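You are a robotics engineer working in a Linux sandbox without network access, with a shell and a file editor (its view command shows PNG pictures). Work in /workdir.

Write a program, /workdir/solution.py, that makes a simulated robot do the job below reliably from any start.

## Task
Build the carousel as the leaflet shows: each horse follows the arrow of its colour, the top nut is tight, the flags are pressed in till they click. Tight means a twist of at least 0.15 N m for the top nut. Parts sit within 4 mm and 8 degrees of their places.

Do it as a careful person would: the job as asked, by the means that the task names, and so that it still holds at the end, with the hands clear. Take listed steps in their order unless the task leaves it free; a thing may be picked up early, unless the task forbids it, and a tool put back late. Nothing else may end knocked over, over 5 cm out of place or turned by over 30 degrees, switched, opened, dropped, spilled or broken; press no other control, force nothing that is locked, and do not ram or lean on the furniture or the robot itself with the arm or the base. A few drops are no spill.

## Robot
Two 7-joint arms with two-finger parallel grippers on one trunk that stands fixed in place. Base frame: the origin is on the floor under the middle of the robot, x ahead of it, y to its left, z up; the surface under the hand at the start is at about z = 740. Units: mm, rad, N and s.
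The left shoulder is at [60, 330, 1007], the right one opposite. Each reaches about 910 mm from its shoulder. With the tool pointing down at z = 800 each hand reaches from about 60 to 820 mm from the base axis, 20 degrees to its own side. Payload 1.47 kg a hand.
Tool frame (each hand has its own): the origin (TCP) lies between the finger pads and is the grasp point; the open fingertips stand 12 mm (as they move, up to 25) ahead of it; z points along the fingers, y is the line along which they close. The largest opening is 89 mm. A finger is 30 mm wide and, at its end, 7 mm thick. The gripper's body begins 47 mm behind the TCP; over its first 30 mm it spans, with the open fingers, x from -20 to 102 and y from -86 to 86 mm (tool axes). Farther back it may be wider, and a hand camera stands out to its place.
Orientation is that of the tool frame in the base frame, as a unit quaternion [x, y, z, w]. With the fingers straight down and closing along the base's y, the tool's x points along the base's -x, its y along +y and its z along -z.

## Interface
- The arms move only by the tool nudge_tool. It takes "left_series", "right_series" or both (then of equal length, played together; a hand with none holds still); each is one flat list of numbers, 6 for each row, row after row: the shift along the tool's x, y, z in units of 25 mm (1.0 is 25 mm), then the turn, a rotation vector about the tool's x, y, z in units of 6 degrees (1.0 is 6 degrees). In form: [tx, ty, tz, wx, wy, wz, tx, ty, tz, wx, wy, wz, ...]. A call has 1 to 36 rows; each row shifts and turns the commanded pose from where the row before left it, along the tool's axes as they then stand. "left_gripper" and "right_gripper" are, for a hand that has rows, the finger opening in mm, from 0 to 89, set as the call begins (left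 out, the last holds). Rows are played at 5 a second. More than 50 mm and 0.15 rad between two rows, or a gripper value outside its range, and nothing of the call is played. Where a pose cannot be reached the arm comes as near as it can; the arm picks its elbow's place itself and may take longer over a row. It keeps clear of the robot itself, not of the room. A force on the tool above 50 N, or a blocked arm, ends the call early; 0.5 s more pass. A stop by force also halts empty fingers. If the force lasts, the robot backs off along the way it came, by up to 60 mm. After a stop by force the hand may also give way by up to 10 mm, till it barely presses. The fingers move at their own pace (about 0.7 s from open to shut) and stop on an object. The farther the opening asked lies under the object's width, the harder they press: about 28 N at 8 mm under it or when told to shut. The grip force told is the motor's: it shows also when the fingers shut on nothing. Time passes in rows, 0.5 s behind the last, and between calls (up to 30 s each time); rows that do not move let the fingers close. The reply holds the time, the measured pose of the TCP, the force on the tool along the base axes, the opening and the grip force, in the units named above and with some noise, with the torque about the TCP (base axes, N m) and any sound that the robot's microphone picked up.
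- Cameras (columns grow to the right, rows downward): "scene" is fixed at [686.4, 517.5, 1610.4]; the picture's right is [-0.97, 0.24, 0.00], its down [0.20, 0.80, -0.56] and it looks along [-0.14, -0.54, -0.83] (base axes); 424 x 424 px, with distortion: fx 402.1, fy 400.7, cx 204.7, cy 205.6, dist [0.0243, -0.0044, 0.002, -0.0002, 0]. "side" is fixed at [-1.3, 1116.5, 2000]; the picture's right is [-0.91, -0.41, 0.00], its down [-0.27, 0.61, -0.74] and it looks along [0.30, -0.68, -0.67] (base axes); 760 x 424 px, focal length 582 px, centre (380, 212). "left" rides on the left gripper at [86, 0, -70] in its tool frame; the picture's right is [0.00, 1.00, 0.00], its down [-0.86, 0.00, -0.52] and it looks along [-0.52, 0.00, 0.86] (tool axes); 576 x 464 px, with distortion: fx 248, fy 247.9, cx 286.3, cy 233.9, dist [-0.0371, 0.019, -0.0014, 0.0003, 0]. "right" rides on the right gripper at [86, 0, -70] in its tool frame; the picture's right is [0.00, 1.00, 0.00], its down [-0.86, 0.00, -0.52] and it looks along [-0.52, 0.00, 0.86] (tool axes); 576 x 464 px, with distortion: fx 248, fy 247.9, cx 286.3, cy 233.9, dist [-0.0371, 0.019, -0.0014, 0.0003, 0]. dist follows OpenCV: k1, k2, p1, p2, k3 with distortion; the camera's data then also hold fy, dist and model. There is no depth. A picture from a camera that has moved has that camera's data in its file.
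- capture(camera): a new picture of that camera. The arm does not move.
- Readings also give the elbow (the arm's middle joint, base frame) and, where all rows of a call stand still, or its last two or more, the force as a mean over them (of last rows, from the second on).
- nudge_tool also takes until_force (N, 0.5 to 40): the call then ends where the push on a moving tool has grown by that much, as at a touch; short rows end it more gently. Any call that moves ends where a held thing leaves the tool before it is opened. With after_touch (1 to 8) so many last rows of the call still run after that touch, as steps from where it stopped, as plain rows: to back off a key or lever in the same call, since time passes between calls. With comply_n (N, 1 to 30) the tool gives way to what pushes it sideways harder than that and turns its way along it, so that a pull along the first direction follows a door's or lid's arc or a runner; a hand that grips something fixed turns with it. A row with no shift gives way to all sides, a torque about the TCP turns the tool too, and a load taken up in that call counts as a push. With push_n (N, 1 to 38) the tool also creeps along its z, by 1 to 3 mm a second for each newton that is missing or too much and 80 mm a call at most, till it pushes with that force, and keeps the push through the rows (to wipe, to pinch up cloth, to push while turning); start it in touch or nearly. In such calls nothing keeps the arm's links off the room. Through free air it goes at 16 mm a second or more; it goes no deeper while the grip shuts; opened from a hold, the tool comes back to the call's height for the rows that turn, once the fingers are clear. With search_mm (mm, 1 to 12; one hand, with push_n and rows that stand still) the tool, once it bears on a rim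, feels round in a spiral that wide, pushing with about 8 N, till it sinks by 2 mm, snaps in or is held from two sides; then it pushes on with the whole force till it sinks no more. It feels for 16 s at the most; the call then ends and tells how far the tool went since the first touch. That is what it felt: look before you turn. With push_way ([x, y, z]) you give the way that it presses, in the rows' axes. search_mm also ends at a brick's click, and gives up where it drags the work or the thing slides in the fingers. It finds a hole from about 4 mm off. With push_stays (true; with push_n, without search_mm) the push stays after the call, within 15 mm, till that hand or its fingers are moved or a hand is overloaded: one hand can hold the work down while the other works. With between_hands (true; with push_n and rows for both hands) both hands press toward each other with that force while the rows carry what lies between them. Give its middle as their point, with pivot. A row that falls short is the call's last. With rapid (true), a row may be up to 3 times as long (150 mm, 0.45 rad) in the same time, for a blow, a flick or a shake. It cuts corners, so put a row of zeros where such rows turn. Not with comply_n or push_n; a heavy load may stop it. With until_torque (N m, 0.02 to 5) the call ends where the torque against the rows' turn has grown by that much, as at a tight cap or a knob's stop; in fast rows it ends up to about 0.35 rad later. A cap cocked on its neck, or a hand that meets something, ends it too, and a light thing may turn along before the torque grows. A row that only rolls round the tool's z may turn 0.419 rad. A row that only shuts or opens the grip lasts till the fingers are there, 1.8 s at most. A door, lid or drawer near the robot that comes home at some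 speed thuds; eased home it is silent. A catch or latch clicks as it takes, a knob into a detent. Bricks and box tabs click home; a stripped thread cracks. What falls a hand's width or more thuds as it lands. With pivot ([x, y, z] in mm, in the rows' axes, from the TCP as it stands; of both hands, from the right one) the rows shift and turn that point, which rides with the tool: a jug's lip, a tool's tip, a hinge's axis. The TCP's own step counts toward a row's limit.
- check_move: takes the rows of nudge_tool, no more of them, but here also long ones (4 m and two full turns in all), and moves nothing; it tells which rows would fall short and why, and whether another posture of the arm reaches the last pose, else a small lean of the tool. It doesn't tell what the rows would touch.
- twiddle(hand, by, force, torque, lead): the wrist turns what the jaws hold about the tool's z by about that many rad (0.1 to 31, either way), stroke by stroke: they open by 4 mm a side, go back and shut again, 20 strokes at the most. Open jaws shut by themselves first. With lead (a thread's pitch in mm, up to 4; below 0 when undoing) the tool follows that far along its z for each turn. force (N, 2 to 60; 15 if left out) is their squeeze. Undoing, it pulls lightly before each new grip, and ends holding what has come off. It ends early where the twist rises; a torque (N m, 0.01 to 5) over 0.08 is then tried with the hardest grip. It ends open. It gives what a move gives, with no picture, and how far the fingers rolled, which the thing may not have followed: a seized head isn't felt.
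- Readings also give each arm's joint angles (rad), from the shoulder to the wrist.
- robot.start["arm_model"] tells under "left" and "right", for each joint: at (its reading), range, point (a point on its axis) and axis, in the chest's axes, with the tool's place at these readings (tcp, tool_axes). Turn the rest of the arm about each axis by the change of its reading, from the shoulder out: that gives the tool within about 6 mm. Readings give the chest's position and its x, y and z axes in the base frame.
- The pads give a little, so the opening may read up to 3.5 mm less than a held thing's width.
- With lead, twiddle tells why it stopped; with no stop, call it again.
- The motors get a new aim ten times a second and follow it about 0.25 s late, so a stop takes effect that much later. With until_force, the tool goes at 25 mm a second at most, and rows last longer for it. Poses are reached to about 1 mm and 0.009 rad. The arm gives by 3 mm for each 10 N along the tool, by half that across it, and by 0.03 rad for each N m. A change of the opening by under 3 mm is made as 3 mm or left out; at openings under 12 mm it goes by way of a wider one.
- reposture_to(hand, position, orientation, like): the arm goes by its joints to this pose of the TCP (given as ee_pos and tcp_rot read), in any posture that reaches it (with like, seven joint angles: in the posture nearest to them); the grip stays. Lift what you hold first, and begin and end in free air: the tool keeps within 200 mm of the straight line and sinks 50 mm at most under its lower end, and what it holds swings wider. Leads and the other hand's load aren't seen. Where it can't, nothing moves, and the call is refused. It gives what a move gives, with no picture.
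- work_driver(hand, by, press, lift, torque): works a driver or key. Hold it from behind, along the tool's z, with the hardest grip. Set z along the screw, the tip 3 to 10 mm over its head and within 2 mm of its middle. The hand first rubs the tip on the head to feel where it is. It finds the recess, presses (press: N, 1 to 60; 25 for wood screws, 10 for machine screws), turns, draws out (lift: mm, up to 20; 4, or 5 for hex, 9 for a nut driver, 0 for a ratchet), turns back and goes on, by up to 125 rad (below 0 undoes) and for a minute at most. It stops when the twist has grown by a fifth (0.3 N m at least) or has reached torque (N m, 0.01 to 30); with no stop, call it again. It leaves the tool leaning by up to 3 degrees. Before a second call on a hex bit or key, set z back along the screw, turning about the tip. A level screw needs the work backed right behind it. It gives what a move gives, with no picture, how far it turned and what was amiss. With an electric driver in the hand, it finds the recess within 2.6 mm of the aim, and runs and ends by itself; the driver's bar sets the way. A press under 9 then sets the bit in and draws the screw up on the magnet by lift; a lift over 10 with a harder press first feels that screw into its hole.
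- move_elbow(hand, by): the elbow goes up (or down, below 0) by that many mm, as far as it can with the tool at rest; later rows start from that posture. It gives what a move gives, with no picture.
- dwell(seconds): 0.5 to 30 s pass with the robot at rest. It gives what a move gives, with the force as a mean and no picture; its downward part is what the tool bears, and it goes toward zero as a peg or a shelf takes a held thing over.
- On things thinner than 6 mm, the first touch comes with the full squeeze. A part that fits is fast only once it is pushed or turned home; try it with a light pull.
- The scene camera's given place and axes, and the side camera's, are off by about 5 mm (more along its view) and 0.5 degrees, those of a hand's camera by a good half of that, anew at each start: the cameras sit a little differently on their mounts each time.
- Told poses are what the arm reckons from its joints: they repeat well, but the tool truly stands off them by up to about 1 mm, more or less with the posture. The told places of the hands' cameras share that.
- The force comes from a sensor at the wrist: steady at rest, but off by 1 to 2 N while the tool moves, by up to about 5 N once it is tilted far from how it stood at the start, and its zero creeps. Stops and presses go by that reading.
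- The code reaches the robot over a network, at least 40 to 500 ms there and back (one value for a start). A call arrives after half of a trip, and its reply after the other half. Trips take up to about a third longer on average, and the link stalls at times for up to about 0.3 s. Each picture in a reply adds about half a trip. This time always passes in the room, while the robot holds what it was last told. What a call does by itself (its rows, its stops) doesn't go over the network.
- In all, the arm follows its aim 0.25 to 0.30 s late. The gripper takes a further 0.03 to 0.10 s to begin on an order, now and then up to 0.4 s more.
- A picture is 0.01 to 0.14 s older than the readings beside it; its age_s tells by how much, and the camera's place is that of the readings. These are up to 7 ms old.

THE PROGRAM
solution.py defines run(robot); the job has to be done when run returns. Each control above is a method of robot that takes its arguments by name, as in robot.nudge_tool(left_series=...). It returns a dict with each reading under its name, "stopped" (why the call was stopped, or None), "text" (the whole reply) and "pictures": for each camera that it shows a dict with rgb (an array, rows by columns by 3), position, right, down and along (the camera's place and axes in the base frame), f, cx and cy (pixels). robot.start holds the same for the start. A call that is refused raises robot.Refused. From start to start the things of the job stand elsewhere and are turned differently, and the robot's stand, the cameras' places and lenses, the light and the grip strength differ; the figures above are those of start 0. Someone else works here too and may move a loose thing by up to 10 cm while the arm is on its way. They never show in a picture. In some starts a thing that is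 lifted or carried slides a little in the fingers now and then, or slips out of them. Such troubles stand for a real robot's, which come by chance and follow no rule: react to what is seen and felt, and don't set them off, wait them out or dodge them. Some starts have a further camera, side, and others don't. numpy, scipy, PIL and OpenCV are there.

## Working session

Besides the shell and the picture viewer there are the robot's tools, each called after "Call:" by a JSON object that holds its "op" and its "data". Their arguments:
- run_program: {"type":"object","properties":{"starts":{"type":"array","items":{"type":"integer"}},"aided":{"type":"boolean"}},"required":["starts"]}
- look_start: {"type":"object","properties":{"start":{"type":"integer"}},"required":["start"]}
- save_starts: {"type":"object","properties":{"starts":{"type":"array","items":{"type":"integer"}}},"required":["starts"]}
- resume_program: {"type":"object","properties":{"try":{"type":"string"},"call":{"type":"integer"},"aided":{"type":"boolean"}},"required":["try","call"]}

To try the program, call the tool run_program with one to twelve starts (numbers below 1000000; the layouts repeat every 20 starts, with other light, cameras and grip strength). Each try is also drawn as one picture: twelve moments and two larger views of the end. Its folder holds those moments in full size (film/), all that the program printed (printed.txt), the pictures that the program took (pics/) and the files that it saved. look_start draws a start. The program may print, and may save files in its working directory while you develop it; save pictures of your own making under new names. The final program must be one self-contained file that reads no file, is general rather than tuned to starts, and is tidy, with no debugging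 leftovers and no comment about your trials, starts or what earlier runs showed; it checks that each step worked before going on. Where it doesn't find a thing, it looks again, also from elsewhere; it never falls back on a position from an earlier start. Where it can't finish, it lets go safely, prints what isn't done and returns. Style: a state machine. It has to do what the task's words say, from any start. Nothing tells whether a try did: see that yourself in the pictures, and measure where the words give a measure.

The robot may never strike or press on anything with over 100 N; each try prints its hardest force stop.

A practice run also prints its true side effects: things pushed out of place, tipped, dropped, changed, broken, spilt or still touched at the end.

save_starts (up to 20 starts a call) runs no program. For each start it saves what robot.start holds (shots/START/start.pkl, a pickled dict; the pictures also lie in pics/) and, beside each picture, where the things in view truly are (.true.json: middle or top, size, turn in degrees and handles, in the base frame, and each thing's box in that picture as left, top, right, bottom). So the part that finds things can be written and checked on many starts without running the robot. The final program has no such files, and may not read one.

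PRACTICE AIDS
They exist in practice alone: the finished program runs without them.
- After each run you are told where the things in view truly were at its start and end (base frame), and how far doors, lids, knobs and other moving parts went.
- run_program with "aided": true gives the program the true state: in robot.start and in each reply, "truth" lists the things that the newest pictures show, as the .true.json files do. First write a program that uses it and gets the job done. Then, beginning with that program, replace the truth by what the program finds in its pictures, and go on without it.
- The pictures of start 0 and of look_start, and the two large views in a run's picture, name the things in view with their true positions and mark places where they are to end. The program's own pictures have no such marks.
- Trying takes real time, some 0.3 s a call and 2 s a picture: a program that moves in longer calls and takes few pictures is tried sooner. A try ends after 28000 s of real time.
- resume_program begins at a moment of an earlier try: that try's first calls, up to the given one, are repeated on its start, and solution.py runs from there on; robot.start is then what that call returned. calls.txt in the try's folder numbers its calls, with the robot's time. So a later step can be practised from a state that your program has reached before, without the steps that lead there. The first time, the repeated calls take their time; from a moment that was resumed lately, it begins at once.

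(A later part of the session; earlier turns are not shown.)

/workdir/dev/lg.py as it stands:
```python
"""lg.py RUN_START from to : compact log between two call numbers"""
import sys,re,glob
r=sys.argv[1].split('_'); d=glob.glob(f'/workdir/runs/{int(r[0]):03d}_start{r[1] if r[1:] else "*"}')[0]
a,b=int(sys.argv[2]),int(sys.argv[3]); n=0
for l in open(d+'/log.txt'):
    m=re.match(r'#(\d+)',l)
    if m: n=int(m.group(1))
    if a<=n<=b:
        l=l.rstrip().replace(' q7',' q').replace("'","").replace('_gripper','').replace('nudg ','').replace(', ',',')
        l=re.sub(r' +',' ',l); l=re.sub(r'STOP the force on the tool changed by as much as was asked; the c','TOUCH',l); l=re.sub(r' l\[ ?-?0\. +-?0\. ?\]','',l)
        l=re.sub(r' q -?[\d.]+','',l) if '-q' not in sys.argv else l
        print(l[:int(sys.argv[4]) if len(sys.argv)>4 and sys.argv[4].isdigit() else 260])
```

```bash
cd /workdir && grep -h "search_mm" runs/*/log.txt | sed -E 's/^#[0-9]+ [0-9.]+ nudg [lr] n[0-9]+ //' | sed -E 's/\[[-0-9., ]+\] b.* q7 [-0-9.]+//' | cut -c1-420 | head -40
```

```text
{'push_n': 10, 'search_mm': 3}  STOP stopped in row 5 (left hand): it sank and bears again, or is held from two sides; the commanded pose is now th ["left joints allow a turn about the tool's z of: [2.094, -4.014]", 'the left tool went since the first touch: [0.6, -0.8, -14.9]']
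{'push_n': 10, 'search_mm': 3}  STOP stopped in row 5 (left hand): it sank and bears again, or is held from two sides; the commanded pose is now th ["left joints allow a turn about the tool's z of: [2.269, -3.84]", 'the left tool went since the first touch: [-0.1, -0.6, -9.9]']
{'push_n': 10, 'search_mm': 3}   ["left joints allow a turn about the tool's z of: [2.967, -2.967]", 'the left tool went since the first touch: [1.5, 0.2, -1.0]']
{'push_n': 10, 'search_mm': 3}   ['the left tool went since the first touch: [2.5, 1.2, -1.6]']
{'push_n': 10, 'search_mm': 3}   ['the left tool went since the first touch: [0.0, -3.2, -1.7]']
{'push_n': 10, 'search_mm': 3}   ['the left tool went since the first touch: [2.3, 1.5, -1.4]']
{'push_n': 10, 'search_mm': 3}   ['the left tool went since the first touch: [2.8, 1.4, -1.2]']
{'push_n': 10, 'search_mm': 3}   ['the left tool went since the first touch: [2.8, 0.8, -1.1]']
{'push_n': 10, 'search_mm': 3}   ['the left tool went since the first touch: [2.6, 1.6, -1.0]']
{'push_n': 10, 'search_mm': 3}   ['the left tool went since the first touch: [2.5, 0.4, -0.7]']
{'push_n': 10, 'search_mm': 3}   ['the left tool went since the first touch: [2.1, 1.0, -0.6]']
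{'push_n': 10, 'search_mm': 3}   ['the left tool went since the first touch: [1.3, -1.7, -1.2]']
{'push_n': 10, 'search_mm': 3}   ['the left tool went since the first touch: [1.1, -2.0, -1.2]']
{'push_n': 10, 'search_mm': 3}   ['the left tool went since the first touch: [1.3, -1.4, -1.0]']
{'push_n': 10, 'search_mm': 3}   ['the left tool went since the first touch: [3.0, -0.7, -1.0]']
{'push_n': 10, 'search_mm': 3}   ['the left tool went since the first touch: [2.9, -0.1, -0.8]']
{'push_n': 10, 'search_mm': 3}   ['the left tool went since the first touch: [-0.5, 1.6, -0.5]']
{'push_n': 10, 'search_mm': 3}   ['the left tool went since the first touch: [-2.0, -0.4, -0.4]']
{'push_n': 10, 'search_mm': 3}   ['the left tool went since the first touch: [-1.8, 1.2, -0.4]']
{'push_n': 26, 'search_mm': 3}  STOP it sank and bears again, or is held from two sides; the comm ['the left tool went since the first touch: [-4.6, -5.5, -8.1]', 'heard: snap']
{'push_n': 26, 'search_mm': 3}  STOP it sank and bears again, or is held from two sides; the comm ['the left tool went since the first touch: [0.1, -0.9, -6.9]', 'heard: snap']
{'push_n': 26, 'search_mm': 3}   ['the left tool went since the first touch: [-3.1, 0.6, -1.7]']
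{'push_n': 26, 'search_mm': 3}   ['the left tool went since the first touch: [3.8, 2.4, -0.2]']
{'push_n': 26, 'search_mm': 3}   ['the left tool went since the first touch: [2.4, -1.4, -0.1]']
{'push_n': 26, 'search_mm': 3}   ['the left tool went since the first touch: [0.7, -3.5, 0.0]']
{'push_n': 26, 'search_mm': 3}   ['the left tool went since the first touch: [1.0, -2.2, 0.0]']
{'push_n': 26, 'search_mm': 3}   ['the left tool went since the first touch: [3.4, 2.2, -0.1]']
{'push_n': 26, 'search_mm': 3}   ['the left tool went since the first touch: [2.5, -0.3, -0.1]']
{'push_n': 26, 'search_mm': 3}   ['the left tool went since the first touch: [2.7, -1.1, -0.4]']
{'push_n': 26, 'search_mm': 3}  STOP it sank and bears again, or is held from two sides; the comm ['the left tool went since the first touch: [0.2, -0.7, -6.6]', 'heard: snap']
{'push_n': 26, 'search_mm': 3}  STOP it sank and bears again, or is held from two sides; the comm ['the left tool went since the first touch: [0.2, -0.7, -5.8]', 'heard: snap']
{'push_n': 26, 'search_mm': 3}  STOP it sank and bears again, or is held from two sides; the comm ['the left tool went since the first touch: [-0.1, 0.2, -6.3]', 'heard: snap']
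{'push_n': 26, 'search_mm': 3}  STOP it sank and bears again, or is held from two sides; the comm ['the left tool went since the first touch: [-0.2, 0.1, -5.9]', 'heard: snap']
{'push_n': 26, 'search_mm': 3}  STOP it sank and bears again, or is held from two sides; the comm ['the left tool went since the first touch: [0.3, 0.3, -6.1]', 'heard: snap']
{'push_n': 26, 'search_mm': 3}  STOP it sank and bears again, or is held from two sides; the comm ['the left tool went since the first touch: [0.0, -0.3, -6.2]', 'heard: snap']
{'push_n': 10, 'search_mm': 3}   ['the left tool went since the first touch: [2.9, 0.7, -0.6]']
{'push_n': 10, 'search_mm': 3}   ['the left tool went since the first touch: [0.0, 1.6, -0.6]']
{'push_n': 10, 'search_mm': 3}   ['the left tool went since the first touch: [-0.1, 1.2, -0.9]']
{'push_n': 10, 'search_mm': 3}   ['the left tool went since the first touch: [-1.7, -0.1, -1.6]']
{'push_n': 10, 'search_mm': 3}   ['the left tool went since the first touch: [0.3, 0.5, -4.2]']
```

```bash
cd /workdir && python3 dev/lg.py 15_3 229 262 190; python3 dev/lg.py 15_3 305 338 190
```

```text
#229 PIC right
 T striped column [597.0,20.0,812.0] -88.0 0
 T white horse [572.0,-26.0,804.0] -30.0 0
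 T teal horse [625.0,-26.0,804.0] 30.0 0
 T canopy disc [599.0,20.0,867.0] -90.0 0
 T striped roof [599.0,20.0,885.0] -90.0 0
 T top nut [598.0,-16.0,947.0] 90.0 0
 fit canopy disc 28 [597.86 20.63 855.3 ] y0.1 d [ 0.08 0.27 -0. ]
 climb canopy disc 0.99 [597.61 21.16 855.3 ] y-1.5 d [-0.16 0.79 0. ]
 fit canopy disc 26 [597.89 20.63 855.3 ] y0.1 d [ 0.28 -0.52 -0. ]
 fit canopy disc 26 [597.88 20.61 855.3 ] y0.1 d [ 0.42 -0.36 -0. ]
 fit top nut 52 [596.59 -15.11 930.76] y-0.0 l[-0.05 -0.3 ] d [-0.95 -0.15 0.61]
#230 387.1 r n2 [598.6,21.0,959.0] b90.1 [-0.1 0.2] F [-0.2,-0.4,0.3] Mz 0.01 op 24.8
#231 PIC right
 T striped column [597.0,20.0,812.0] -88.0 0
 T canopy disc [599.0,20.0,867.0] -90.0 0
 T striped roof [599.0,20.0,885.0] -90.0 0
 T top nut [599.0,20.0,947.0] 90.0 0
 fit canopy disc 26 [598.06 20.6 855.3 ] y0.2 d [ 0.2 -0.03 0. ]
 climb canopy disc 0.77 [598.35 21.28 855.3 ] y-1.5 d [0.49 0.65 0. ]
 fit canopy disc 18 [597.15 21.31 855.3 ] y-0.9 d [-1.2 0.03 0. ]
 fit canopy disc 21 [598.84 21.27 855.3 ] y1.3 d [1.3 0.14 0. ]
 fit top nut 43 [597.75 20.76 930.76] y-0.0 l[-0.35 -0.21] d [ 0.06 0.25 -0. ]
== INSERT after #231 top nut 7
#232 388.7 r n1 [599.0,21.0,950.7] b90.2 [-0.1 0.2] F [0.0,-0.2,0.3] Mz 0.01 op 24.8
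#233 389.5 r n1 [598.8,20.9,949.3] b90.2 [-0. 0.3] F [-0.2,0.0,0.1] Mz 0.01 op 24.8
#234 390.9 r n3 {until_force: 3.5} [597.9,21.3,942.2] b90.2 [-0. 0.2] F [0.1,-0.4,1.0] Mz 0.02 op 24.8 TOUCH
== TIGHTEN after #234 top nut 7
#235 392.1 l n2 {left: 6.0} [400.2,302.6,1000.9] b90.0 [ 0.2 -0. ] F [-0.3,0.1,-0.1] Mz 0.0 op 6.0
#236 398.1 repo l n0 [493.7,203.7,920.3] b-59.4 [-27.4 47.1] F [2.3,2.7,-0.4] Mz -0.47 op 6.0
#237 399.9 l n6 [533.6,134.1,801.0] b-59.7 [-27.4 47.2] F [2.7,3.1,-0.6] Mz -0.55 op 6.0
#238 402.1 l n8 {until_force: 4} [553.8,100.4,800.3] b-59.6 [-27.3 47.2] F [2.4,2.9,-0.4] Mz -0.49 op 6.0
#239 404.1 l n9 {until_force: 3} [553.1,100.1,790.2] b-59.6 [-27.4 47.2] F [2.5,2.8,0.0] Mz -0.49 op 6.0 TOUCH
#240 406.8 l n10 {push_n: 15,push_stays: True} [553.2,99.9,789.7] b-59.6 [-27.4 47.1] F [-2.2,6.0,14.7] Mz -0.58 op 6.0
#241 408.2 r n4 [599.3,19.9,942.2] b5.2 [0.1 0.3] F [0.5,-2.4,-0.5] Mz 0.01 op 24.8
#242 409.6 r n4 [598.8,19.7,942.2] b-80.0 [-0. 0.3] F [-0.3,-3.4,1.5] Mz 0.04 op 24.8
#243 411.1 r n4 [598.3,20.4,942.1] b-136.4 [-0.3 0.6] F [-0.2,-3.2,1.1] Mz 0.04 op 24.8
#244 412.3 r n2 {right: 39.0} [598.1,21.1,941.7] b-136.5 [-0.2 0.2] F [-0.4,-0.2,0.0] Mz 0.0 op 39.2
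#245 416.1 r n16 [598.9,20.2,941.5] b-171.9 [-0. 0.2] F [-0.4,-0.5,0.2] Mz 0.0 op 39.2
#246 417.0 r n1 [598.7,20.5,941.9] b-172.2 [-0.1 0.2] F [-0.4,-0.5,0.1] Mz 0.01 op 39.2
#247 418.2 r n2 {right: 0.0} [598.7,19.6,941.9] b-172.2 [-0.1 0.3] F [0.4,-2.6,0.0] Mz 0.01 op 24.8
#248 419.7 r n4 [598.9,20.3,941.7] b103.1 [-0.2 -0. ] F [0.9,-2.3,0.4] Mz 0.01 op 24.8
#249 421.1 r n4 [599.1,20.1,941.6] b17.9 [-0.1 0.1] F [0.2,-3.1,1.8] Mz 0.04 op 24.8
#250 422.6 r n4 [599.1,19.4,941.2] b-67.4 [-0. 0.2] F [0.6,-3.8,2.1] Mz 0.04 op 24.8
#251 424.0 r n4 [598.3,19.3,940.9] b-135.8 [-0.1 0.1] F [0.6,-3.4,1.9] Mz 0.03 op 24.8
#252 425.2 r n2 {right: 39.0} [598.4,20.9,939.8] b-135.3 [-0.1 0.1] F [-0.5,-0.1,0.1] Mz 0.01 op 38.8
#253 429.2 r n16 [598.6,20.8,939.8] b-172.0 [-0.1 0.2] F [-0.2,-0.3,0.0] Mz 0.01 op 38.8
#254 430.1 r n1 [598.7,20.7,939.8] b-172.2 [-0.1 0.2] F [-0.4,-0.6,-0.1] Mz 0.01 op 38.8
#255 431.3 r n2 {right: 0.0} [598.7,19.4,939.9] b-172.2 [-0.1 0.2] F [0.4,-2.8,0.2] Mz 0.03 op 23.9
#256 432.7 r n4 [598.7,20.5,939.7] b102.5 [-0.2 0.1] F [1.6,-1.7,0.0] Mz 0.01 op 23.9
#257 434.3 r n4 [599.2,20.5,939.6] b17.6 [-0.1 0.5] F [0.4,-2.7,0.2] Mz 0.04 op 23.9
#258 435.7 r n4 [599.3,19.8,939.4] b-67.6 [-0.1 0.3] F [0.2,-3.5,1.4] Mz 0.03 op 23.9
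#259 437.2 r n4 [599.0,19.7,939.0] b-135.5 [0.1 0.4] F [0.4,-3.5,1.5] Mz 0.03 op 23.9
#260 438.4 r n2 {right: 39.0} [598.5,21.1,938.6] b-135.5 [0.1 0.1] F [-0.2,-0.4,-0.1] Mz 0.01 op 39.2
#261 442.4 r n16 [599.0,21.0,939.1] b-172.0 [-0.2 -0. ] F [-0.1,-0.3,0.6] Mz 0.01 op 39.2
#262 443.2 r n1 [598.6,20.2,938.3] b-172.2 [-0.1 0.1] F [-0.1,-0.3,0.4] Mz 0.01 op 39.2
#305 514.3 r n1 [599.1,20.3,930.9] b-173.0 [-0. -0.] F [-0.5,-0.7,0.3] Mz 0.01 op 39.2
#306 515.5 r n2 {right: 0.0} [599.4,19.0,930.7] b-173.0 [-0. 0.2] F [-0.1,-3.4,0.4] Mz 0.02 op 24.8
#307 517.0 r n4 [599.1,19.3,931.2] b167.1 [0. 0.3] F [-1.1,-3.9,0.4] Mz 0.14 op 23.9
#308 518.4 r n4 [598.6,19.1,931.6] b147.1 [0.1 0.4] F [-1.4,-4.4,1.7] Mz 0.12 op 24.8
#309 519.9 r n4 [598.2,19.6,932.5] b127.3 [0.1 0.5] F [-3.0,-4.4,2.0] Mz 0.12 op 24.8
#310 521.3 r n4 [598.2,19.7,931.6] b106.8 [0.1 0.3] F [-2.4,-4.0,1.4] Mz 0.01 op 24.4
#311 522.7 r n4 [598.2,19.7,930.7] b21.9 [0.2 0.3] F [-1.4,-3.5,0.5] Mz 0.21 op 24.4
#312 524.2 r n4 [599.6,18.6,930.9] b1.8 [-0.2 0.5] F [0.9,-4.1,1.6] Mz 0.12 op 24.8
#313 525.6 r n4 [599.7,17.5,932.7] b-18.1 [-0. 0.5] F [-0.9,-6.3,3.9] Mz 0.33 op 24.4
#314 527.8 r n2 {right: 39.0} [598.9,16.7,932.8] b-18.1 [-0.2 0.3] F [-0.3,-0.5,0.5] Mz 0.01 op 39.2
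#315 530.6 l n11 [489.6,202.3,913.7] b-58.3 [-27.4 46.8] F [2.4,2.7,-0.6] Mz -0.47 op 6.0
#316 536.3 repo l n0 [400.4,302.6,1001.1] b89.8 [0. 0.2] F [-0.2,0.1,-0.4] Mz 0.01 op 6.0
== RELEASE after #316 top nut 7
#317 537.4 r n2 {right: 36.0} [599.4,16.7,932.6] b-18.1 [-0.2 0.3] F [-0.5,-0.7,0.6] Mz 0.0 op 36.0
#318 538.8 r n4 [599.4,17.2,987.5] b-18.1 [-0.2 0.3] F [-0.6,-0.5,0.2] Mz 0.01 op 36.0
== CHECK after #318 top nut 7
#319 PIC right
 T striped column [588.0,16.0,812.0] -100.0 0
 T pink horse [641.0,5.0,804.0] 78.0 0
 T canopy disc [590.0,16.0,867.0] -104.0 0
 T striped roof [590.0,16.0,885.0] -104.0 0
 T top nut [589.0,16.0,923.0] 96.0 0
 fit canopy disc 0 [598.06 20.6 855.3 ] y0.2 d [0. 0. 0.]
 climb canopy disc 0.9 [589.94 15.96 855.3 ] y-12.8 d [-8.12 -4.65 0. ]
 fit canopy disc 31 [589.14 16.78 855.3 ] y-13.5 d [-0.8 0.83 -0. ]
 fit canopy disc 32 [589.14 16.8 855.3 ] y-13.5 d [-0.43 0.91 -0. ]
 climb top nut 0.91 [588.48 16.31 905.97] y-13.5 d [-0.4 -0.5 0. ]
== NEXT after #319 flag 6
== APPROACH after #319 flag 6
#320 541.9 repo r n0 [400.3,-300.4,1000.2] b-90.3 [-0.2 0. ] F [-0.2,-0.8,0.6] Mz 0.01 op 36.0
#321 546.0 repo l n0 [656.3,143.0,1000.5] b-80.5 [ 0.1 -0.2] F [-0.2,0.1,-0.1] Mz 0.02 op 6.0
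#322 547.8 l n5 {left: 18.0} [655.4,143.3,840.0] b-80.5 [0.2 0. ] F [-0.5,-0.1,-0.4] Mz 0.01 op 18.1
#323 PIC left
 T flag peg [658.0,175.0,774.0] -90.0 0
 T flag peg [658.0,133.0,774.0] -90.0 0
 climb flag 0.72 [657.62 140.59 751.97] y-80.4 d [ 2.2 -0.07 0. ]
 fit flag 35 [657.09 140.7 751.97] y-80.4 d [-0.53 0.11 -0. ]
== GRASP after #323 flag 6
#324 549.3 l n1 {left: 18.0} [657.9,143.5,840.4] b-80.5 [-0. 0.] F [-0.2,0.0,-0.2] Mz 0.01 op 18.1
#325 551.8 l n9 {until_force: 6} [658.0,143.4,798.9] b-80.5 [-0. 0.] F [-0.3,-0.1,0.1] Mz 0.03 op 18.1
#326 PIC left
 T flag peg [658.0,175.0,774.0] -90.0 0
 T flag peg [658.0,133.0,774.0] -90.0 0
 climb flag 0.77 [657.7 139.72 751.97] y65.4 d [ 0.61 -0.98 0. ]
 fit flag 25 [657.2 140.08 751.97] y65.4 d [-0.5 0.36 -0. ]
#327 553.0 l n1 [658.0,142.3,799.4] b-80.5 [-0. 0.] F [-0.3,-0.1,0.0] Mz 0.02 op 18.1
#328 554.2 l n2 {left: 0.0} [658.0,142.3,799.3] b-80.5 [-0. 0.] F [-0.2,0.0,0.0] Mz 0.02 op 4.3
#329 555.7 l n4 [657.4,142.3,831.2] b-80.5 [-0. 0.] F [-0.3,0.1,-0.4] Mz 0.02 op 4.3
== CARRY after #329 flag 6
#330 557.3 l n4 [657.5,143.0,958.4] b-80.5 [-0. 0.] F [-0.3,0.1,0.2] Mz 0.02 op 4.3
#331 559.8 l n8 [545.3,-27.7,959.2] b-103.4 [ 0.2 -0. ] F [0.0,0.0,0.2] Mz 0.02 op 4.3
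#332 560.8 l n2 {left: 0.0} [545.3,-27.2,925.9] b-103.4 [0. 0.2] F [-0.2,0.0,0.2] Mz 0.02 op 4.3
== AIM after #332 flag 6
#333 PIC left
 T white horse [554.0,-24.0,804.0] -42.0 0
 T flag peg [542.0,-36.0,901.0] -107.0 0
 fit canopy disc 26 [589.45 16.18 855.3 ] y-13.8 d [ 0.31 -0.61 -0. ]
 climb canopy disc 0.77 [589.06 14.62 855.3 ] y-12.7 d [-0.08 -2.16 0. ]
 fit canopy disc 26 [589.45 16.17 855.3 ] y-13.8 d [ 0.39 1.55 -0. ]
 fit canopy disc 26 [589.41 16.15 855.3 ] y-13.8 d [ 0.39 1.4 -0. ]
 fit flag 18 [543.44 -30.06 878.54] y-103.4 l[0.09 0.17] d [-1.42 -0.54 -0.03]
== INSERT after #333 flag 6
#334 562.7 l n1 [546.5,-27.3,914.6] b-103.9 [-0.1 0.3] F [-0.1,0.0,0.3] Mz 0.01 op 4.3
#335 564.1 l n5 {until_force: 3.5} [546.3,-27.8,910.1] b-103.9 [0.1 0.1] F [0.1,-0.2,1.0] Mz 0.02 op 4.3 TOUCH
#336 567.7 l n5 {push_n: 26,search_mm: 3} [546.8,-28.1,902.5] b-104.0 [0.5 0.3] F [-0.6,0.2,1.7] Mz 0.02 op 4.3 STOP it sank and bears again,or is held from two sides; the comm [the left too
== RELEASE after #336 flag 6
#337 569.0 l n2 {left: 15.0} [546.6,-28.2,901.7] b-104.0 [0.4 0.2] F [-0.1,0.0,-0.1] Mz 0.02 op 14.8
#338 570.4 l n4 [546.8,-28.5,951.1] b-104.0 [0.4 0.3] F [-0.4,0.0,-0.5] Mz 0.02 op 14.8
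== CHECK after #338 flag 6
```

```bash
cd /workdir && grep -l twiddle dev/*.py runs/*/calls.txt; grep -h -i -A0 "twid" runs/*/printed.txt | cut -c1-600 | head -20; ls runs/016_start3; tail -40 runs/016_start3/log.txt | cut -c1-200
```

```text
dev/e7.py
runs/008_start12/calls.txt
calls.txt
film
film.png
fits.pkl
log.txt
pics
printed.txt
solution.py
#276 460.9 nudg r n6 {'push_n': 8} [598.4, 23.4, 931.9] b80.2 [-0.2 -0.1] F [0.8, -0.3, 6.8] Mz 0.03 op 23.9 q7 -0.721  
#277 462.7 nudg r n6 {'push_n': 8} [599.2, 21.9, 931.4] b-29.9 [-0.5 -0.1] F [0.7, -2.7, 8.3] Mz 0.04 op 23.9 q7 1.093  
#278 464.6 nudg r n6 {'push_n': 8} [598.0, 22.0, 931.0] b-130.5 [-0.3 -0.1] F [-3.4, -3.0, 8.2] Mz 0.04 op 23.9 q7 2.747  
#279 465.6 nudg r n2 {'push_n': 8} [598.0, 22.2, 930.9] b-136.7 [-0.3 -0.1] F [-2.7, -1.9, 7.8] Mz 0.04 op 23.9 q7 2.85  
#280 467.3 nudg r n2 {'right_gripper': 39.0} [597.9, 22.2, 930.8] b-136.8 [-0.3 -0.1] F [-0.3, -0.4, 0.2] Mz 0.01 op 39.2 q7 2.852  
      TT [('column', [598.0, 23.0, 812.0], -95.0, 0), ('y disc', [599.0, 23.0, 867.0], -97.0, 0), ('d roof', [599.0, 23.0, 885.0], -97.0, 0), ('op nut', [599.0, 23.0, 924.0], 62.0, 0)]
#282 471.3 nudg r n16  [597.4, 21.8, 925.3] b-169.7 [0.1 0. ] F [-0.2, -0.4, 0.2] Mz 0.01 op 39.2 q7 -2.524  
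#283 472.1 nudg r n1  [597.6, 21.4, 930.6] b-169.7 [0.1 0. ] F [0.1, -0.5, 0.0] Mz 0.01 op 39.2 q7 -2.527  
#284 473.6 nudg r n2 {'right_gripper': 0.0} [597.8, 22.0, 931.0] b-169.7 [ 0.1 -0.1] F [-0.2, 2.0, 0.7] Mz 0.01 op 24.8 q7 -2.527  
#285 475.4 nudg r n6 {'push_n': 8} [600.1, 21.6, 930.8] b80.5 [-0.3 -0.1] F [1.9, 0.8, 7.1] Mz 0.03 op 24.8 q7 -0.724  
#286 477.3 nudg r n6 {'push_n': 8} [600.3, 20.1, 930.7] b-29.8 [-0.4  0.1] F [2.6, -0.1, 7.6] Mz 0.06 op 24.4 q7 1.089  
#287 479.1 nudg r n6 {'push_n': 8} [599.0, 19.7, 930.5] b-130.9 [-0.2 -0.4] F [-3.2, -3.6, 10.1] Mz 0.05 op 24.4 q7 2.749  
#288 480.1 nudg r n2 {'push_n': 8} [598.9, 19.8, 930.5] b-136.6 [-0.3 -0.2] F [-2.0, -1.1, 8.0] Mz 0.06 op 24.4 q7 2.845  
#289 481.8 nudg r n2 {'right_gripper': 39.0} [598.9, 19.7, 930.5] b-136.7 [-0.2 -0.2] F [-0.3, -0.3, 0.4] Mz 0.01 op 38.4 q7 2.845  
      TT [('column', [599.0, 21.0, 812.0], -98.0, 0), ('y disc', [600.0, 21.0, 867.0], -102.0, 0), ('d roof', [600.0, 21.0, 885.0], -102.0, 0), ('op nut', [600.0, 21.0, 923.0], 101.0, 0)]
#291 486.0 nudg r n16  [598.2, 20.9, 924.7] b-170.2 [ 0.1 -0.1] F [-0.1, -0.5, 0.5] Mz 0.01 op 38.4 q7 -2.517  
#292 486.8 nudg r n1  [597.9, 22.6, 931.2] b-170.4 [ 0.1 -0.1] F [-0.1, -0.5, 0.1] Mz 0.01 op 38.4 q7 -2.515  
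#293 488.3 nudg r n2 {'right_gripper': 0.0} [597.2, 21.7, 930.9] b-170.4 [0.1 0. ] F [-1.7, -2.6, 0.8] Mz 0.0 op 24.8 q7 -2.515  
#294 490.1 nudg r n6 {'push_n': 8} [599.8, 22.2, 930.6] b79.5 [-0.3 -0.2] F [2.0, -1.9, 8.7] Mz 0.07 op 24.8 q7 -0.707  
#295 492.0 nudg r n6 {'push_n': 8} [598.7, 20.5, 930.6] b-30.4 [-0.3 -0.2] F [-2.5, -5.7, 9.0] Mz 0.01 op 24.8 q7 1.098  
#296 493.8 nudg r n6 {'push_n': 8} [596.0, 24.2, 930.5] b-130.8 [-0.3 -0.1] F [-5.1, -1.3, 10.4] Mz 0.05 op 23.9 q7 2.759  
#297 495.9 nudg r n2 {'right_gripper': 39.0} [595.9, 24.2, 930.4] b-131.0 [-0.2 -0.2] F [0.1, -0.5, 0.1] Mz 0.01 op 39.2 q7 2.761  
      TT [('column', [597.0, 26.0, 812.0], -110.0, 0), ('y disc', [598.0, 26.0, 867.0], -115.0, 0), ('d roof', [598.0, 27.0, 885.0], -115.0, 0), ('op nut', [598.0, 26.0, 923.0], 154.0, 0)]
#299 499.9 nudg r n16  [597.1, 21.6, 924.2] b-168.7 [-0.1 -0.1] F [-0.7, -0.1, 0.2] Mz 0.01 op 39.2 q7 -2.536  
#300 500.7 nudg r n1  [598.0, 21.8, 930.4] b-169.0 [-0.1 -0.1] F [-0.4, -0.2, 0.0] Mz 0.02 op 39.2 q7 -2.536  
#301 502.1 nudg r n2 {'right_gripper': 0.0} [597.5, 22.4, 931.2] b-169.0 [-0.1 -0.1] F [-1.4, 1.1, 2.2] Mz 0.0 op 24.8 q7 -2.536  
#302 504.0 nudg r n6 {'push_n': 8} [599.9, 21.5, 930.2] b81.1 [-0.3  0. ] F [0.8, -0.6, 8.1] Mz 0.23 op 23.9 q7 -0.735  
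      TT [('column', [599.0, 20.0, 812.0], -136.0, 0), ('y disc', [600.0, 19.0, 867.0], -141.0, 0), ('d roof', [600.0, 20.0, 884.0], -141.0, 0), ('op nut', [600.0, 19.0, 921.0], 66.0, 0)]
#304 505.6 nudg r n4 {'push_n': 25} [600.7, 21.2, 930.0] b65.9 [-0.6 -0.4] F [-4.7, -5.1, 24.8] Mz 0.09 op 23.9 q7 -0.487  
      TT [('column', [599.0, 20.0, 812.0], -136.0, 0), ('y disc', [600.0, 19.0, 867.0], -141.0, 0), ('d roof', [600.0, 20.0, 884.0], -142.0, 0), ('op nut', [600.0, 19.0, 921.0], 51.0, 0)]
#306 507.2 nudg r n4 {'push_n': 25} [601.2, 21.1, 929.8] b50.8 [-0.7 -0.2] F [-4.7, -5.6, 24.3] Mz 0.1 op 23.9 q7 -0.237  
      TT [('column', [599.0, 20.0, 812.0], -136.0, 0), ('y disc', [600.0, 19.0, 867.0], -142.0, 0), ('d roof', [600.0, 20.0, 884.0], -142.0, 0), ('op nut', [600.0, 19.0, 921.0], 35.0, 0)]
#308 508.8 nudg r n4 {'push_n': 25} [601.7, 20.7, 929.8] b35.7 [-0.7 -0.4] F [-3.5, -4.4, 24.3] Mz 0.14 op 23.9 q7 0.009  
      TT [('column', [599.0, 20.0, 812.0], -137.0, 0), ('y disc', [600.0, 19.0, 867.0], -143.0, 0), ('d roof', [600.0, 20.0, 884.0], -143.0, 0), ('op nut', [600.0, 19.0, 921.0], 20.0, 0)]
#310 510.4 nudg r n4 {'push_n': 25} [602.0, 20.3, 930.0] b20.5 [-0.7 -0.4] F [-4.2, -5.8, 24.7] Mz 0.17 op 23.9 q7 0.258  
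      TT [('column', [600.0, 20.0, 812.0], -137.0, 0), ('y disc', [601.0, 20.0, 867.0], -144.0, 0), ('d roof', [600.0, 20.0, 884.0], -144.0, 0), ('op nut', [600.0, 19.0, 921.0], 5.0, 0)]
#312 512.0 nudg r n4 {'push_n': 25} [601.6, 19.8, 929.9] b6.2 [-0.9 -0.4] F [-4.8, -6.8, 24.6] Mz 0.41 op 24.4 q7 0.492  
      TT [('column', [600.0, 20.0, 812.0], -137.0, 0), ('y disc', [601.0, 20.0, 867.0], -144.0, 0), ('d roof', [601.0, 21.0, 884.0], -145.0, 0), ('op nut', [600.0, 20.0, 921.0], -6.0, 0)]
#314 514.2 nudg r n2 {'right_gripper': 39.0} [601.9, 19.8, 930.1] b6.2 [-0.7 -0.5] F [-0.2, -0.6, 0.3] Mz 0.01 op 38.4 q7 0.49  
      TT [('column', [600.0, 20.0, 812.0], -138.0, 0), ('y disc', [601.0, 20.0, 867.0], -144.0, 0), ('d roof', [601.0, 21.0, 885.0], -145.0, 0), ('op nut', [600.0, 20.0, 923.0], -6.0, 0)]
```

```bash
cd /workdir && cat dev/e7.py | head -60; cat runs/008_start12/printed.txt | cut -c1-330 | tail -40
```

```text
def run(robot):
    b=Bot(robot); L=Arm2(b,'left'); R=Arm2(b,'right')
    for i in range(5):
        b.last=l=robot.twiddle(hand='right',by=12.5,lead=1.25,force=15)
        R.sync(); R.say(); print(extra(l),[k for k in l if not k.startswith(('left_','right_','chest'))],l['right_joint angles'],l['right_tcp_rot'])
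        R.cap()
        if l['stopped']: break
r 168.2 [597.   18.1 938.7] err [0. 0. 0.] [0. 0. 0.] F [0.2, 0.2, 0.1] M [-0.01, 0.03, 0.02] op 38.1 0.0 el [229.0, -194.9, 1212.0]
['fingers rolled: 12.497', 'strokes: 5'] ['stopped', 'text', 'time_s', 'fingers rolled', 'strokes', 'pictures'] [0.724, 0.639, -0.222, 1.239, 0.127, 1.279, 2.016] [0.73, -0.684, 0.004, 0.003]
r 218.0 [596.4  18.2 935.8] err [0. 0. 0.] [0. 0. 0.] F [0.0, 0.2, 0.1] M [-0.02, 0.0, 0.01] op 38.1 0.0 el [234.0, -199.1, 1209.0]
['fingers rolled: 12.497', 'strokes: 5'] ['stopped', 'text', 'time_s', 'fingers rolled', 'strokes', 'pictures'] [0.686, 0.648, -0.162, 1.227, 0.094, 1.292, 1.969] [0.752, -0.659, 0.002, 0.009]
r 267.3 [596.2  17.6 933.4] err [0. 0. 0.] [0. 0. 0.] F [-0.1, 0.5, -0.1] M [-0.06, -0.03, 0.0] op 38.1 0.1 el [236.0, -198.9, 1208.0]
['fingers rolled: 12.497', 'strokes: 5'] ['stopped', 'text', 'time_s', 'fingers rolled', 'strokes', 'pictures'] [0.674, 0.654, -0.145, 1.22, 0.079, 1.299, 1.922] [0.77, -0.638, 0.002, 0.013]
r 326.5 [595.5  19.5 932.6] err [0. 0. 0.] [0. 0. 0.] F [-0.1, 0.4, -0.3] M [-0.04, -0.02, 0.01] op 37.6 0.1 el [239.0, -201.0, 1207.1]
['fingers rolled: 12.497', 'strokes: 7'] ['stopped', 'text', 'time_s', 'fingers rolled', 'strokes', 'pictures'] [0.649, 0.658, -0.103, 1.211, 0.051, 1.302, 1.702] [0.839, -0.543, 0.001, 0.015]
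r 375.6 [595.6  20.3 932.4] err [0. 0. 0.] [0. 0. 0.] F [-0.5, 0.0, -0.3] M [0.01, -0.08, 0.0] op 37.2 0.0 el [242.1, -199.9, 1203.0]
['fingers rolled: 12.497', 'strokes: 5'] ['stopped', 'text', 'time_s', 'fingers rolled', 'strokes', 'pictures'] [0.641, 0.674, -0.089, 1.182, 0.04, 1.328, 1.639] [0.858, -0.513, -0.002, 0.021]
```

```bash
cd /workdir && grep -l until_torque dev/*.py; grep -n "until_torque" dev/*.py | cut -c1-200; for r in 009 010 011 012; do echo == $r; tail -22 runs/${r}_start12/printed.txt | cut -c1-200; done
```

```text
dev/e8.py
dev/e8.py:10:        l=roll(210 if i==0 else 310,12,push_n=10,until_torque=0.2)
dev/e8.py:13:            l=roll(20,1,push_n=15,until_torque=0.1)
== 009
   yaw 59.6 2.574 []
r 211.0 [599.6  18.1 929.7] err [ 0.  -0.1 -0.1] [0. 0. 0.] F [-0.2, 0.3, 0.1] M [-0.04, -0.03, 0.0] op 33.7 0.1 el [226.1, -190.1, 1210.1]
r 214.5 [597.6  18.5 920.4] err [0. 0. 0.] [0. 0. 0.] F [0.2, 0.0, -0.1] M [0.0, 0.02, 0.0] op 33.7 0.1 el [277.9, -263.0, 1198.1]
   yaw 10.1 -2.522 []
r 215.3 [597.5  18.9 930.2] err [-0.8  0.2 -0.3] [-0.01  0.11 -0.02] F [-0.1, 0.3, -0.2] M [-0.03, -0.02, 0.0] op 33.7 0.1 el [277.0, -262.0, 1199.1]
r 216.5 [597.5  18.9 930.2] err [-0.3 -0.2  0.1] [-0.11 -0.01 -0.02] F [1.1, -0.6, 0.5] M [-0.01, -0.02, 0.01] op 24.8 28.0 el [277.0, -262.0, 1199.1]
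r 225.1 [596.8  22.6 929.3] err [0. 0. 0.] [0. 0. 0.] F [-1.1, 2.4, 8.6] M [0.04, -0.13, 0.06] op 24.0 28.4 el [225.9, -189.0, 1209.9]
   yaw 60.3 2.573 []
r 226.8 [596.8  22.6 929.3] err [ 0.   0.  -0.1] [-0.16  0.04 -0.  ] F [0.0, 0.1, 0.0] M [0.0, -0.01, 0.01] op 33.2 0.0 el [225.1, -188.9, 1211.1]
r 230.2 [597.4  19.1 921.2] err [0. 0. 0.] [0. 0. 0.] F [-0.3, 0.0, 0.2] M [0.0, -0.05, 0.01] op 33.2 0.0 el [278.1, -262.9, 1199.0]
   yaw 9.6 -2.51 []
r 231.2 [597.5  18.9 929.8] err [-0.2  0.2 -0.3] [ 0.19  0.48 -0.02] F [-0.1, 0.3, -0.2] M [-0.05, -0.03, 0.01] op 33.2 0.1 el [278.0, -262.0, 1198.2]
r 232.6 [597.5  18.9 929.8] err [-0.2  0.2 -0.3] [ 0.19  0.48 -0.02] F [-0.2, 0.4, -0.2] M [-0.06, -0.03, 0.0] op 0.0 21.1 el [278.0, -262.0, 1198.2]
r 240.4 [600.8  19.8 887.6] err [0. 0. 0.] [0. 0. 0.] F [3.9, 1.6, 11.5] M [-0.18, 0.0, 0.12] op 0.0 22.0 el [229.2, -181.1, 1201.1]
   yaw 59.9 2.553 []
r 242.2 [600.8  19.8 887.6] err [-0.6  0.8  0.1] [ 0.    0.   -0.16] F [-0.9, 1.7, 1.0] M [-0.04, -0.02, 0.01] op 32.8 0.1 el [229.2, -181.1, 1201.1]
r 245.7 [597.6  19.4 878.3] err [0. 0. 0.] [0. 0. 0.] F [-0.2, 1.2, -0.2] M [-0.04, -0.01, 0.01] op 32.8 0.0 el [288.2, -266.0, 1187.0]
   yaw 10.6 -2.503 []
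r 246.5 [597.5  18.9 888.1] err [-0.5 -0.3 -0.2] [-0.24  0.09 -0.24] F [-0.2, 0.1, -0.1] M [0.0, -0.03, 0.0] op 32.8 0.0 el [285.0, -265.1, 1190.1]
r 247.9 [597.5  18.9 888.1] err [-0.5 -0.2 -0.2] [-0.24  0.09 -0.24] F [-0.2, 0.2, -0.1] M [-0.01, -0.02, 0.0] op 0.0 22.7 el [285.0, -265.1, 1190.1]
r 249.3 [597.   18.7 887.9] err [0. 0. 0.] [0. 0. 0.] F [-0.2, 0.2, 0.0] M [-0.01, -0.03, 0.01] op 40.0 0.0 el [285.0, -265.1, 1190.1]
r 250.3 [597.   18.7 937.9] err [-1.2 -0.5 -0.1] [ 0.13 -0.22  0.11] F [-0.1, 0.1, -0.4] M [0.01, -0.01, 0.01] op 40.0 0.1 el [275.9, -263.9, 1200.9]
== 010
[np.float64(0.8), np.float64(-29.4)]
218.2 {'push_n': 10} [597.3  19.6 930.1] F [-3.8, -3.9, 11.0] M [-0.07, -0.06, 0.02] yaw 0.1 24.5 [np.float64(-3.2), np.float64(29.0)] []
219.9 {'push_n': 10} [597.3  20.1 929.9] F [-1.9, -1.5, 8.9] M [-0.02, -0.07, 0.04] yaw -9.9 24.5 [np.float64(-7.6), np.float64(27.5)] []
221.7 {'push_n': 10} [597.5  20.6 930. ] F [-1.0, -1.4, 9.9] M [-0.09, -0.02, 0.04] yaw -20.0 24.5 [np.float64(-7.2), np.float64(26.8)] []
223.4 {'push_n': 10} [597.8  21.  930. ] F [-1.1, 0.1, 10.0] M [-0.07, 0.0, 0.03] yaw -29.8 24.5 [np.float64(-14.5), np.float64(26.1)] []
225.1 {'push_n': 20} [598.   21.6 929.4] F [-4.0, -2.9, 19.5] M [-0.02, 0.02, 0.04] yaw -40.1 24.5 [np.float64(-29.0), np.float64(24.3)] []
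226.8 {'push_n': 20} [598.5  22.  929.3] F [-1.8, -1.2, 20.3] M [-0.18, 0.03, 0.07] yaw -50.1 24.5 [np.float64(21.7), np.float64(21.1)] []
228.6 {'push_n': 20} [599.   22.4 929.3] F [-1.5, -0.9, 19.7] M [-0.2, 0.06, 0.07] yaw -59.9 24.5 [np.float64(11.8), np.float64(19.6)] []
230.3 {'push_n': 20} [599.5  22.6 929.3] F [1.0, 0.5, 19.3] M [-0.19, 0.09, 0.07] yaw -69.8 24.5 [np.float64(5.6), np.float64(18.7)] []
232.2 {'push_n': 30} [600.1  22.5 929.3] F [-2.1, -2.0, 29.5] M [-0.28, 0.34, 0.07] yaw -79.9 24.5 [np.float64(-1.3), np.float64(17.9)] []
234.1 {'push_n': 30} [600.6  22.7 929. ] F [-1.9, -2.0, 29.2] M [-0.18, 0.12, 0.0] yaw -90.2 24.5 [np.float64(-5.4), np.float64(19.3)] []
235.8 {'push_n': 30} [601.   22.7 928.7] F [0.0, -1.1, 28.9] M [-0.06, 0.05, 0.13] yaw -100.1 24.5 [np.float64(-9.9), np.float64(12.6)] []
237.5 {'push_n': 30} [601.6  22.7 928.7] F [-0.4, -1.3, 30.0] M [0.02, 0.08, 0.15] yaw -109.9 24.0 [np.float64(-9.1), np.float64(11.3)] []
== 011
188.7 {} [598.1  17.5 939.1] F [0.2, -2.1, 2.2] M 0.02 yaw 59.2 24.5 {'disc': ([598.0, 18.0, 868.0], -170.0), ' nut': ([597.0, 18.0, 925.0], 137.0)} []
201.1 {} [597.7  19.2 936.5] F [-0.1, 1.0, 0.2] M 0.02 yaw 59.7 24.8 {'disc': ([597.0, 19.0, 867.0], 52.0), ' nut': ([597.0, 20.0, 924.0], -174.0)} []
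211.2 {'push_n': 20} [599.   20.1 931.9] F [-4.7, -3.7, 15.3] M 0.02 yaw -5.2 24.0 {'disc': ([598.0, 21.0, 867.0], 51.0), ' nut': ([598.0, 21.0, 924.0], 157.0)} []
213.0 {'push_n': 20} [599.4  19.7 930.6] F [-3.9, -4.1, 19.4] M 0.03 yaw -20.3 24.0 {'disc': ([598.0, 21.0, 868.0], 50.0), ' nut': ([598.0, 21.0, 924.0], 141.0)} []
214.7 {'push_n': 20} [599.3  19.6 930.4] F [-4.6, -4.1, 19.8] M 0.06 yaw -35.2 24.0 {'disc': ([598.0, 22.0, 868.0], 50.0), ' nut': ([598.0, 22.0, 923.0], 126.0)} []
216.4 {'push_n': 20} [599.2  19.4 930.2] F [-3.6, -5.1, 20.3] M 0.07 yaw -49.9 24.0 {'disc': ([598.0, 22.0, 867.0], 49.0), ' nut': ([598.0, 22.0, 923.0], 111.0)} []
218.1 {'push_n': 20} [599.2  19.4 930.1] F [-5.7, -6.2, 19.8] M 0.09 yaw -65.1 24.0 {'disc': ([598.0, 22.0, 868.0], 48.0), ' nut': ([598.0, 22.0, 923.0], 96.0)} []
219.8 {'push_n': 20} [598.8  19.3 929.9] F [-3.9, -3.9, 19.2] M 0.08 yaw -80.1 24.0 {'disc': ([598.0, 22.0, 867.0], 44.0), ' nut': ([599.0, 22.0, 923.0], 81.0)} []
221.5 {'push_n': 20} [598.7  19.6 929.7] F [-5.8, -5.7, 19.5] M 0.05 yaw -94.9 24.0 {'disc': ([599.0, 23.0, 867.0], 43.0), ' nut': ([599.0, 22.0, 923.0], 66.0)} []
223.3 {'push_n': 20} [598.7  20.2 929.5] F [-6.5, -5.6, 20.1] M 0.08 yaw -110.1 24.0 {'disc': ([599.0, 23.0, 867.0], 42.0), ' nut': ([599.0, 23.0, 923.0], 51.0)} []
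225.0 {'push_n': 20} [598.5  21.  929.3] F [-6.4, -4.7, 19.6] M 0.05 yaw -124.7 24.0 {'disc': ([599.0, 24.0, 867.0], 41.0), ' nut': ([599.0, 23.0, 923.0], 36.0)} []
226.8 {'push_n': 20} [598.4  21.4 929.1] F [-6.3, -4.3, 19.8] M 0.09 yaw -139.9 24.0 {'disc': ([599.0, 24.0, 867.0], 40.0), ' nut': ([599.0, 23.0, 923.0], 21.0)} []
228.5 {'push_n': 20} [598.4  21.5 929. ] F [-5.8, -2.4, 19.0] M 0.08 yaw -154.9 24.0 {'disc': ([600.0, 24.0, 867.0], 39.0), ' nut': ([600.0, 23.0, 923.0], 6.0)} []
230.2 {'push_n': 20} [598.5  21.9 928.9] F [-5.7, -2.6, 20.1] M 0.08 yaw -170.0 24.0 {'disc': ([600.0, 24.0, 867.0], 37.0), ' nut': ([600.0, 24.0, 923.0], -9.0)} []
232.1 {'push_n': 20} [598.9  22.5 929.1] F [-3.7, -0.7, 19.8] M 0.08 yaw 175.5 24.0 {'disc': ([600.0, 24.0, 867.0], 37.0), ' nut': ([600.0, 24.0, 923.0], -24.0)} []
233.8 {'push_n': 20} [599.1  22.7 929.1] F [-3.0, 1.2, 19.4] M 0.11 yaw 160.2 24.0 {'disc': ([600.0, 24.0, 867.0], 35.0), ' nut': ([600.0, 24.0, 923.0], -39.0)} []
235.6 {'push_n': 20} [599.4  22.9 929. ] F [-3.7, 0.3, 20.5] M 0.08 yaw 145.4 24.0 {'disc': ([600.0, 24.0, 867.0], 34.0), ' nut': ([600.0, 24.0, 923.0], -54.0)} []
237.3 {'push_n': 20} [599.4  23.2 929. ] F [-0.7, 2.2, 18.6] M 0.12 yaw 130.5 24.5 {'disc': ([600.0, 24.0, 867.0], 23.0), ' nut': ([600.0, 24.0, 923.0], -69.0)} []
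239.0 {'push_n': 20} [599.7  23.2 929.1] F [-0.4, 2.2, 20.1] M 0.13 yaw 115.3 24.5 {'disc': ([600.0, 24.0, 867.0], 20.0), ' nut': ([600.0, 24.0, 923.0], -85.0)} []
240.7 {'push_n': 20} [600.1  23.2 928.9] F [-0.1, 1.7, 20.3] M 0.11 yaw 100.4 24.5 {'disc': ([600.0, 24.0, 867.0], 18.0), ' nut': ([600.0, 24.0, 923.0], -100.0)} []
242.5 {'push_n': 20} [600.3  23.2 928.9] F [-1.1, 1.6, 20.2] M 0.09 yaw 85.5 24.5 {'disc': ([600.0, 24.0, 867.0], 17.0), ' nut': ([600.0, 24.0, 923.0], -115.0)} []
244.2 {'push_n': 20} [600.5  23.1 928.8] F [-0.7, 0.3, 20.5] M 0.1 yaw 70.3 24.5 {'disc': ([601.0, 24.0, 867.0], 7.0), ' nut': ([600.0, 24.0, 923.0], -130.0)} []
== 012
{'disc': ([597.0, 21.0, 867.0], -90.0, 0), 'roof': ([596.0, 21.0, 885.0], -90.0, 0), ' nut': ([597.0, 21.0, 930.0], 90.0, 0)}
145.4 {} [597.8  18.3 940.4] F [1.7, -1.1, 1.1] M 0.0 yaw 70.1 24.8 L [564.8, 113.5, 839.2] [0.9, -1.5, 14.2] {'disc': ([597.0, 19.0, 868.0], -93.0, 0), 'roof': ([597.0, 19.0, 885.0], -93.0, 0), ' nut
156.6 {} [597.9  18.9 942.2] F [1.3, 0.0, 0.3] M 0.0 yaw 59.7 24.8 L [565.1, 113.2, 838.8] [0.8, -1.4, 15.2] {'disc': ([598.0, 22.0, 867.0], -106.0, 0), 'roof': ([598.0, 22.0, 885.0], -106.0, 0), ' nu
167.9 {} [596.4  19.6 942.7] F [-0.2, 2.5, 1.4] M 0.0 yaw 59.9 24.5 L [565.1, 113.3, 838.8] [1.1, -2.1, 14.8] {'disc': ([597.0, 24.0, 868.0], -120.0, 0), 'roof': ([597.0, 24.0, 885.0], -120.0, 0), ' n
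179.6 {} [597.1  18.8 940.4] F [-0.8, -1.9, 0.5] M 0.0 yaw 60.0 24.5 L [565.1, 113.2, 838.8] [1.3, -2.0, 14.9] {'disc': ([597.0, 22.0, 868.0], -135.0, 0), 'roof': ([597.0, 22.0, 885.0], -135.0, 0), ' 
190.7 {} [596.6  19.9 939.4] F [-1.3, -0.2, 2.6] M 0.0 yaw 59.7 24.8 L [565.1, 113.2, 838.8] [1.3, -1.9, 14.8] {'disc': ([597.0, 22.0, 867.0], -138.0, 0), 'roof': ([596.0, 22.0, 885.0], -138.0, 0), ' 
202.4 {} [597.8  18.7 938.9] F [0.9, -1.1, 0.7] M 0.02 yaw 59.9 24.5 L [565.2, 113.1, 838.8] [1.3, -2.4, 15.3] {'disc': ([597.0, 19.0, 868.0], -144.0, 0), 'roof': ([597.0, 19.0, 885.0], -143.0, 0), ' 
211.6 {} [597.8  18.9 938.3] F [0.2, 0.9, 0.2] M 0.02 yaw -10.2 24.8 L [565.1, 113.2, 838.8] [1.5, -2.1, 14.6] {'disc': ([597.0, 21.0, 867.0], -146.0, 0), 'roof': ([597.0, 21.0, 885.0], -146.0, 0), ' 
213.2 {} [597.6  18.6 938.2] F [0.8, 0.7, 0.0] M 0.0 yaw -30.4 24.8 L [565.1, 113.2, 838.8] [1.6, -2.2, 14.6] {'disc': ([597.0, 21.0, 867.0], -146.0, 0), 'roof': ([597.0, 21.0, 885.0], -146.0, 0), ' n
214.7 {} [597.6  19.  937.9] F [-1.4, 0.3, 0.2] M -0.01 yaw -50.1 24.8 L [565.1, 113.2, 838.8] [1.7, -2.1, 14.7] {'disc': ([597.0, 22.0, 867.0], -147.0, 0), 'roof': ([597.0, 22.0, 885.0], -147.0, 0), 
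217.0 {} [597.9  18.8 937.9] F [-0.8, -0.1, -0.1] M 0.0 yaw -70.0 24.8 L [565.2, 113.2, 838.8] [1.5, -2.2, 14.8] {'disc': ([598.0, 21.0, 868.0], -147.0, 0), 'roof': ([598.0, 21.0, 885.0], -147.0, 0), 
218.5 {} [598.2  18.9 938.1] F [0.1, 0.5, -0.9] M 0.02 yaw -90.0 24.8 L [565.2, 113.2, 838.8] [1.6, -2.1, 14.9] {'disc': ([598.0, 22.0, 868.0], -161.0, 0), 'roof': ([598.0, 22.0, 885.0], -161.0, 0), '
220.0 {} [597.5  19.4 937.9] F [-0.1, 0.2, -0.5] M 0.0 yaw -110.1 24.8 L [565.2, 113.2, 838.8] [1.7, -2.1, 14.8] {'disc': ([598.0, 22.0, 868.0], -171.0, 0), 'roof': ([598.0, 22.0, 885.0], -171.0, 0), 
221.5 {} [598.6  19.  938. ] F [-0.1, 0.0, -1.2] M 0.02 yaw -130.5 24.8 L [565.2, 113.2, 838.8] [1.7, -2.1, 14.7] {'disc': ([599.0, 21.0, 868.0], 177.0, 0), 'roof': ([599.0, 21.0, 885.0], 177.0, 0), '
223.0 {} [597.7  19.  938.2] F [-0.1, 0.3, -1.6] M 0.01 yaw -150.5 24.8 L [565.2, 113.2, 838.8] [1.5, -2.1, 14.9] {'disc': ([599.0, 21.0, 868.0], 171.0, 0), 'roof': ([599.0, 21.0, 885.0], 171.0, 0), '
224.5 {} [598.4  19.6 939.2] F [-0.2, 0.2, -1.4] M 0.0 yaw -170.4 24.8 L [565.2, 113.2, 838.8] [1.4, -2.1, 14.9] {'disc': ([600.0, 21.0, 869.0], 154.0, 0), 'roof': ([600.0, 21.0, 886.0], 154.0, 0), ' 
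226.0 {} [598.3  19.1 938. ] F [-0.1, 0.2, -1.5] M 0.01 yaw 169.8 24.8 L [565.2, 113.2, 838.8] [1.6, -2.0, 14.5] {'disc': ([600.0, 20.0, 868.0], 136.0, 0), 'roof': ([600.0, 20.0, 885.0], 136.0, 0), ' 
227.5 {} [598.   18.5 937.9] F [-0.1, 0.1, -1.4] M 0.01 yaw 149.7 24.8 L [565.2, 113.2, 838.8] [1.6, -2.1, 14.8] {'disc': ([599.0, 19.0, 868.0], 118.0, 0), 'roof': ([599.0, 19.0, 885.0], 118.0, 0), ' 
229.0 {} [597.9  19.2 937.6] F [-0.1, 0.3, -1.6] M 0.0 yaw 129.7 24.8 L [565.2, 113.2, 838.8] [1.6, -2.3, 15.0] {'disc': ([599.0, 19.0, 868.0], 100.0, 0), 'roof': ([599.0, 20.0, 885.0], 100.0, 0), ' n
230.6 {} [598.8  18.8 937.6] F [-0.1, 0.3, -1.4] M 0.0 yaw 109.8 24.8 L [565.2, 113.2, 838.8] [1.4, -2.2, 14.8] {'disc': ([599.0, 19.0, 868.0], 81.0, 0), 'roof': ([599.0, 19.0, 885.0], 82.0, 0), ' nut
232.1 {} [598.1  18.9 937.9] F [0.0, 0.2, -1.4] M 0.01 yaw 89.6 24.8 L [565.2, 113.2, 838.8] [1.4, -2.2, 14.6] {'disc': ([598.0, 19.0, 868.0], 64.0, 0), 'roof': ([598.0, 19.0, 885.0], 65.0, 0), ' nut'
233.6 {} [598.1  18.9 938.6] F [-0.1, 0.1, -1.4] M 0.01 yaw 69.8 24.8 L [565.2, 113.2, 838.8] [1.7, -2.1, 14.7] {'disc': ([597.0, 18.0, 868.0], 46.0, 0), 'roof': ([598.0, 19.0, 886.0], 47.0, 0), ' nut
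```

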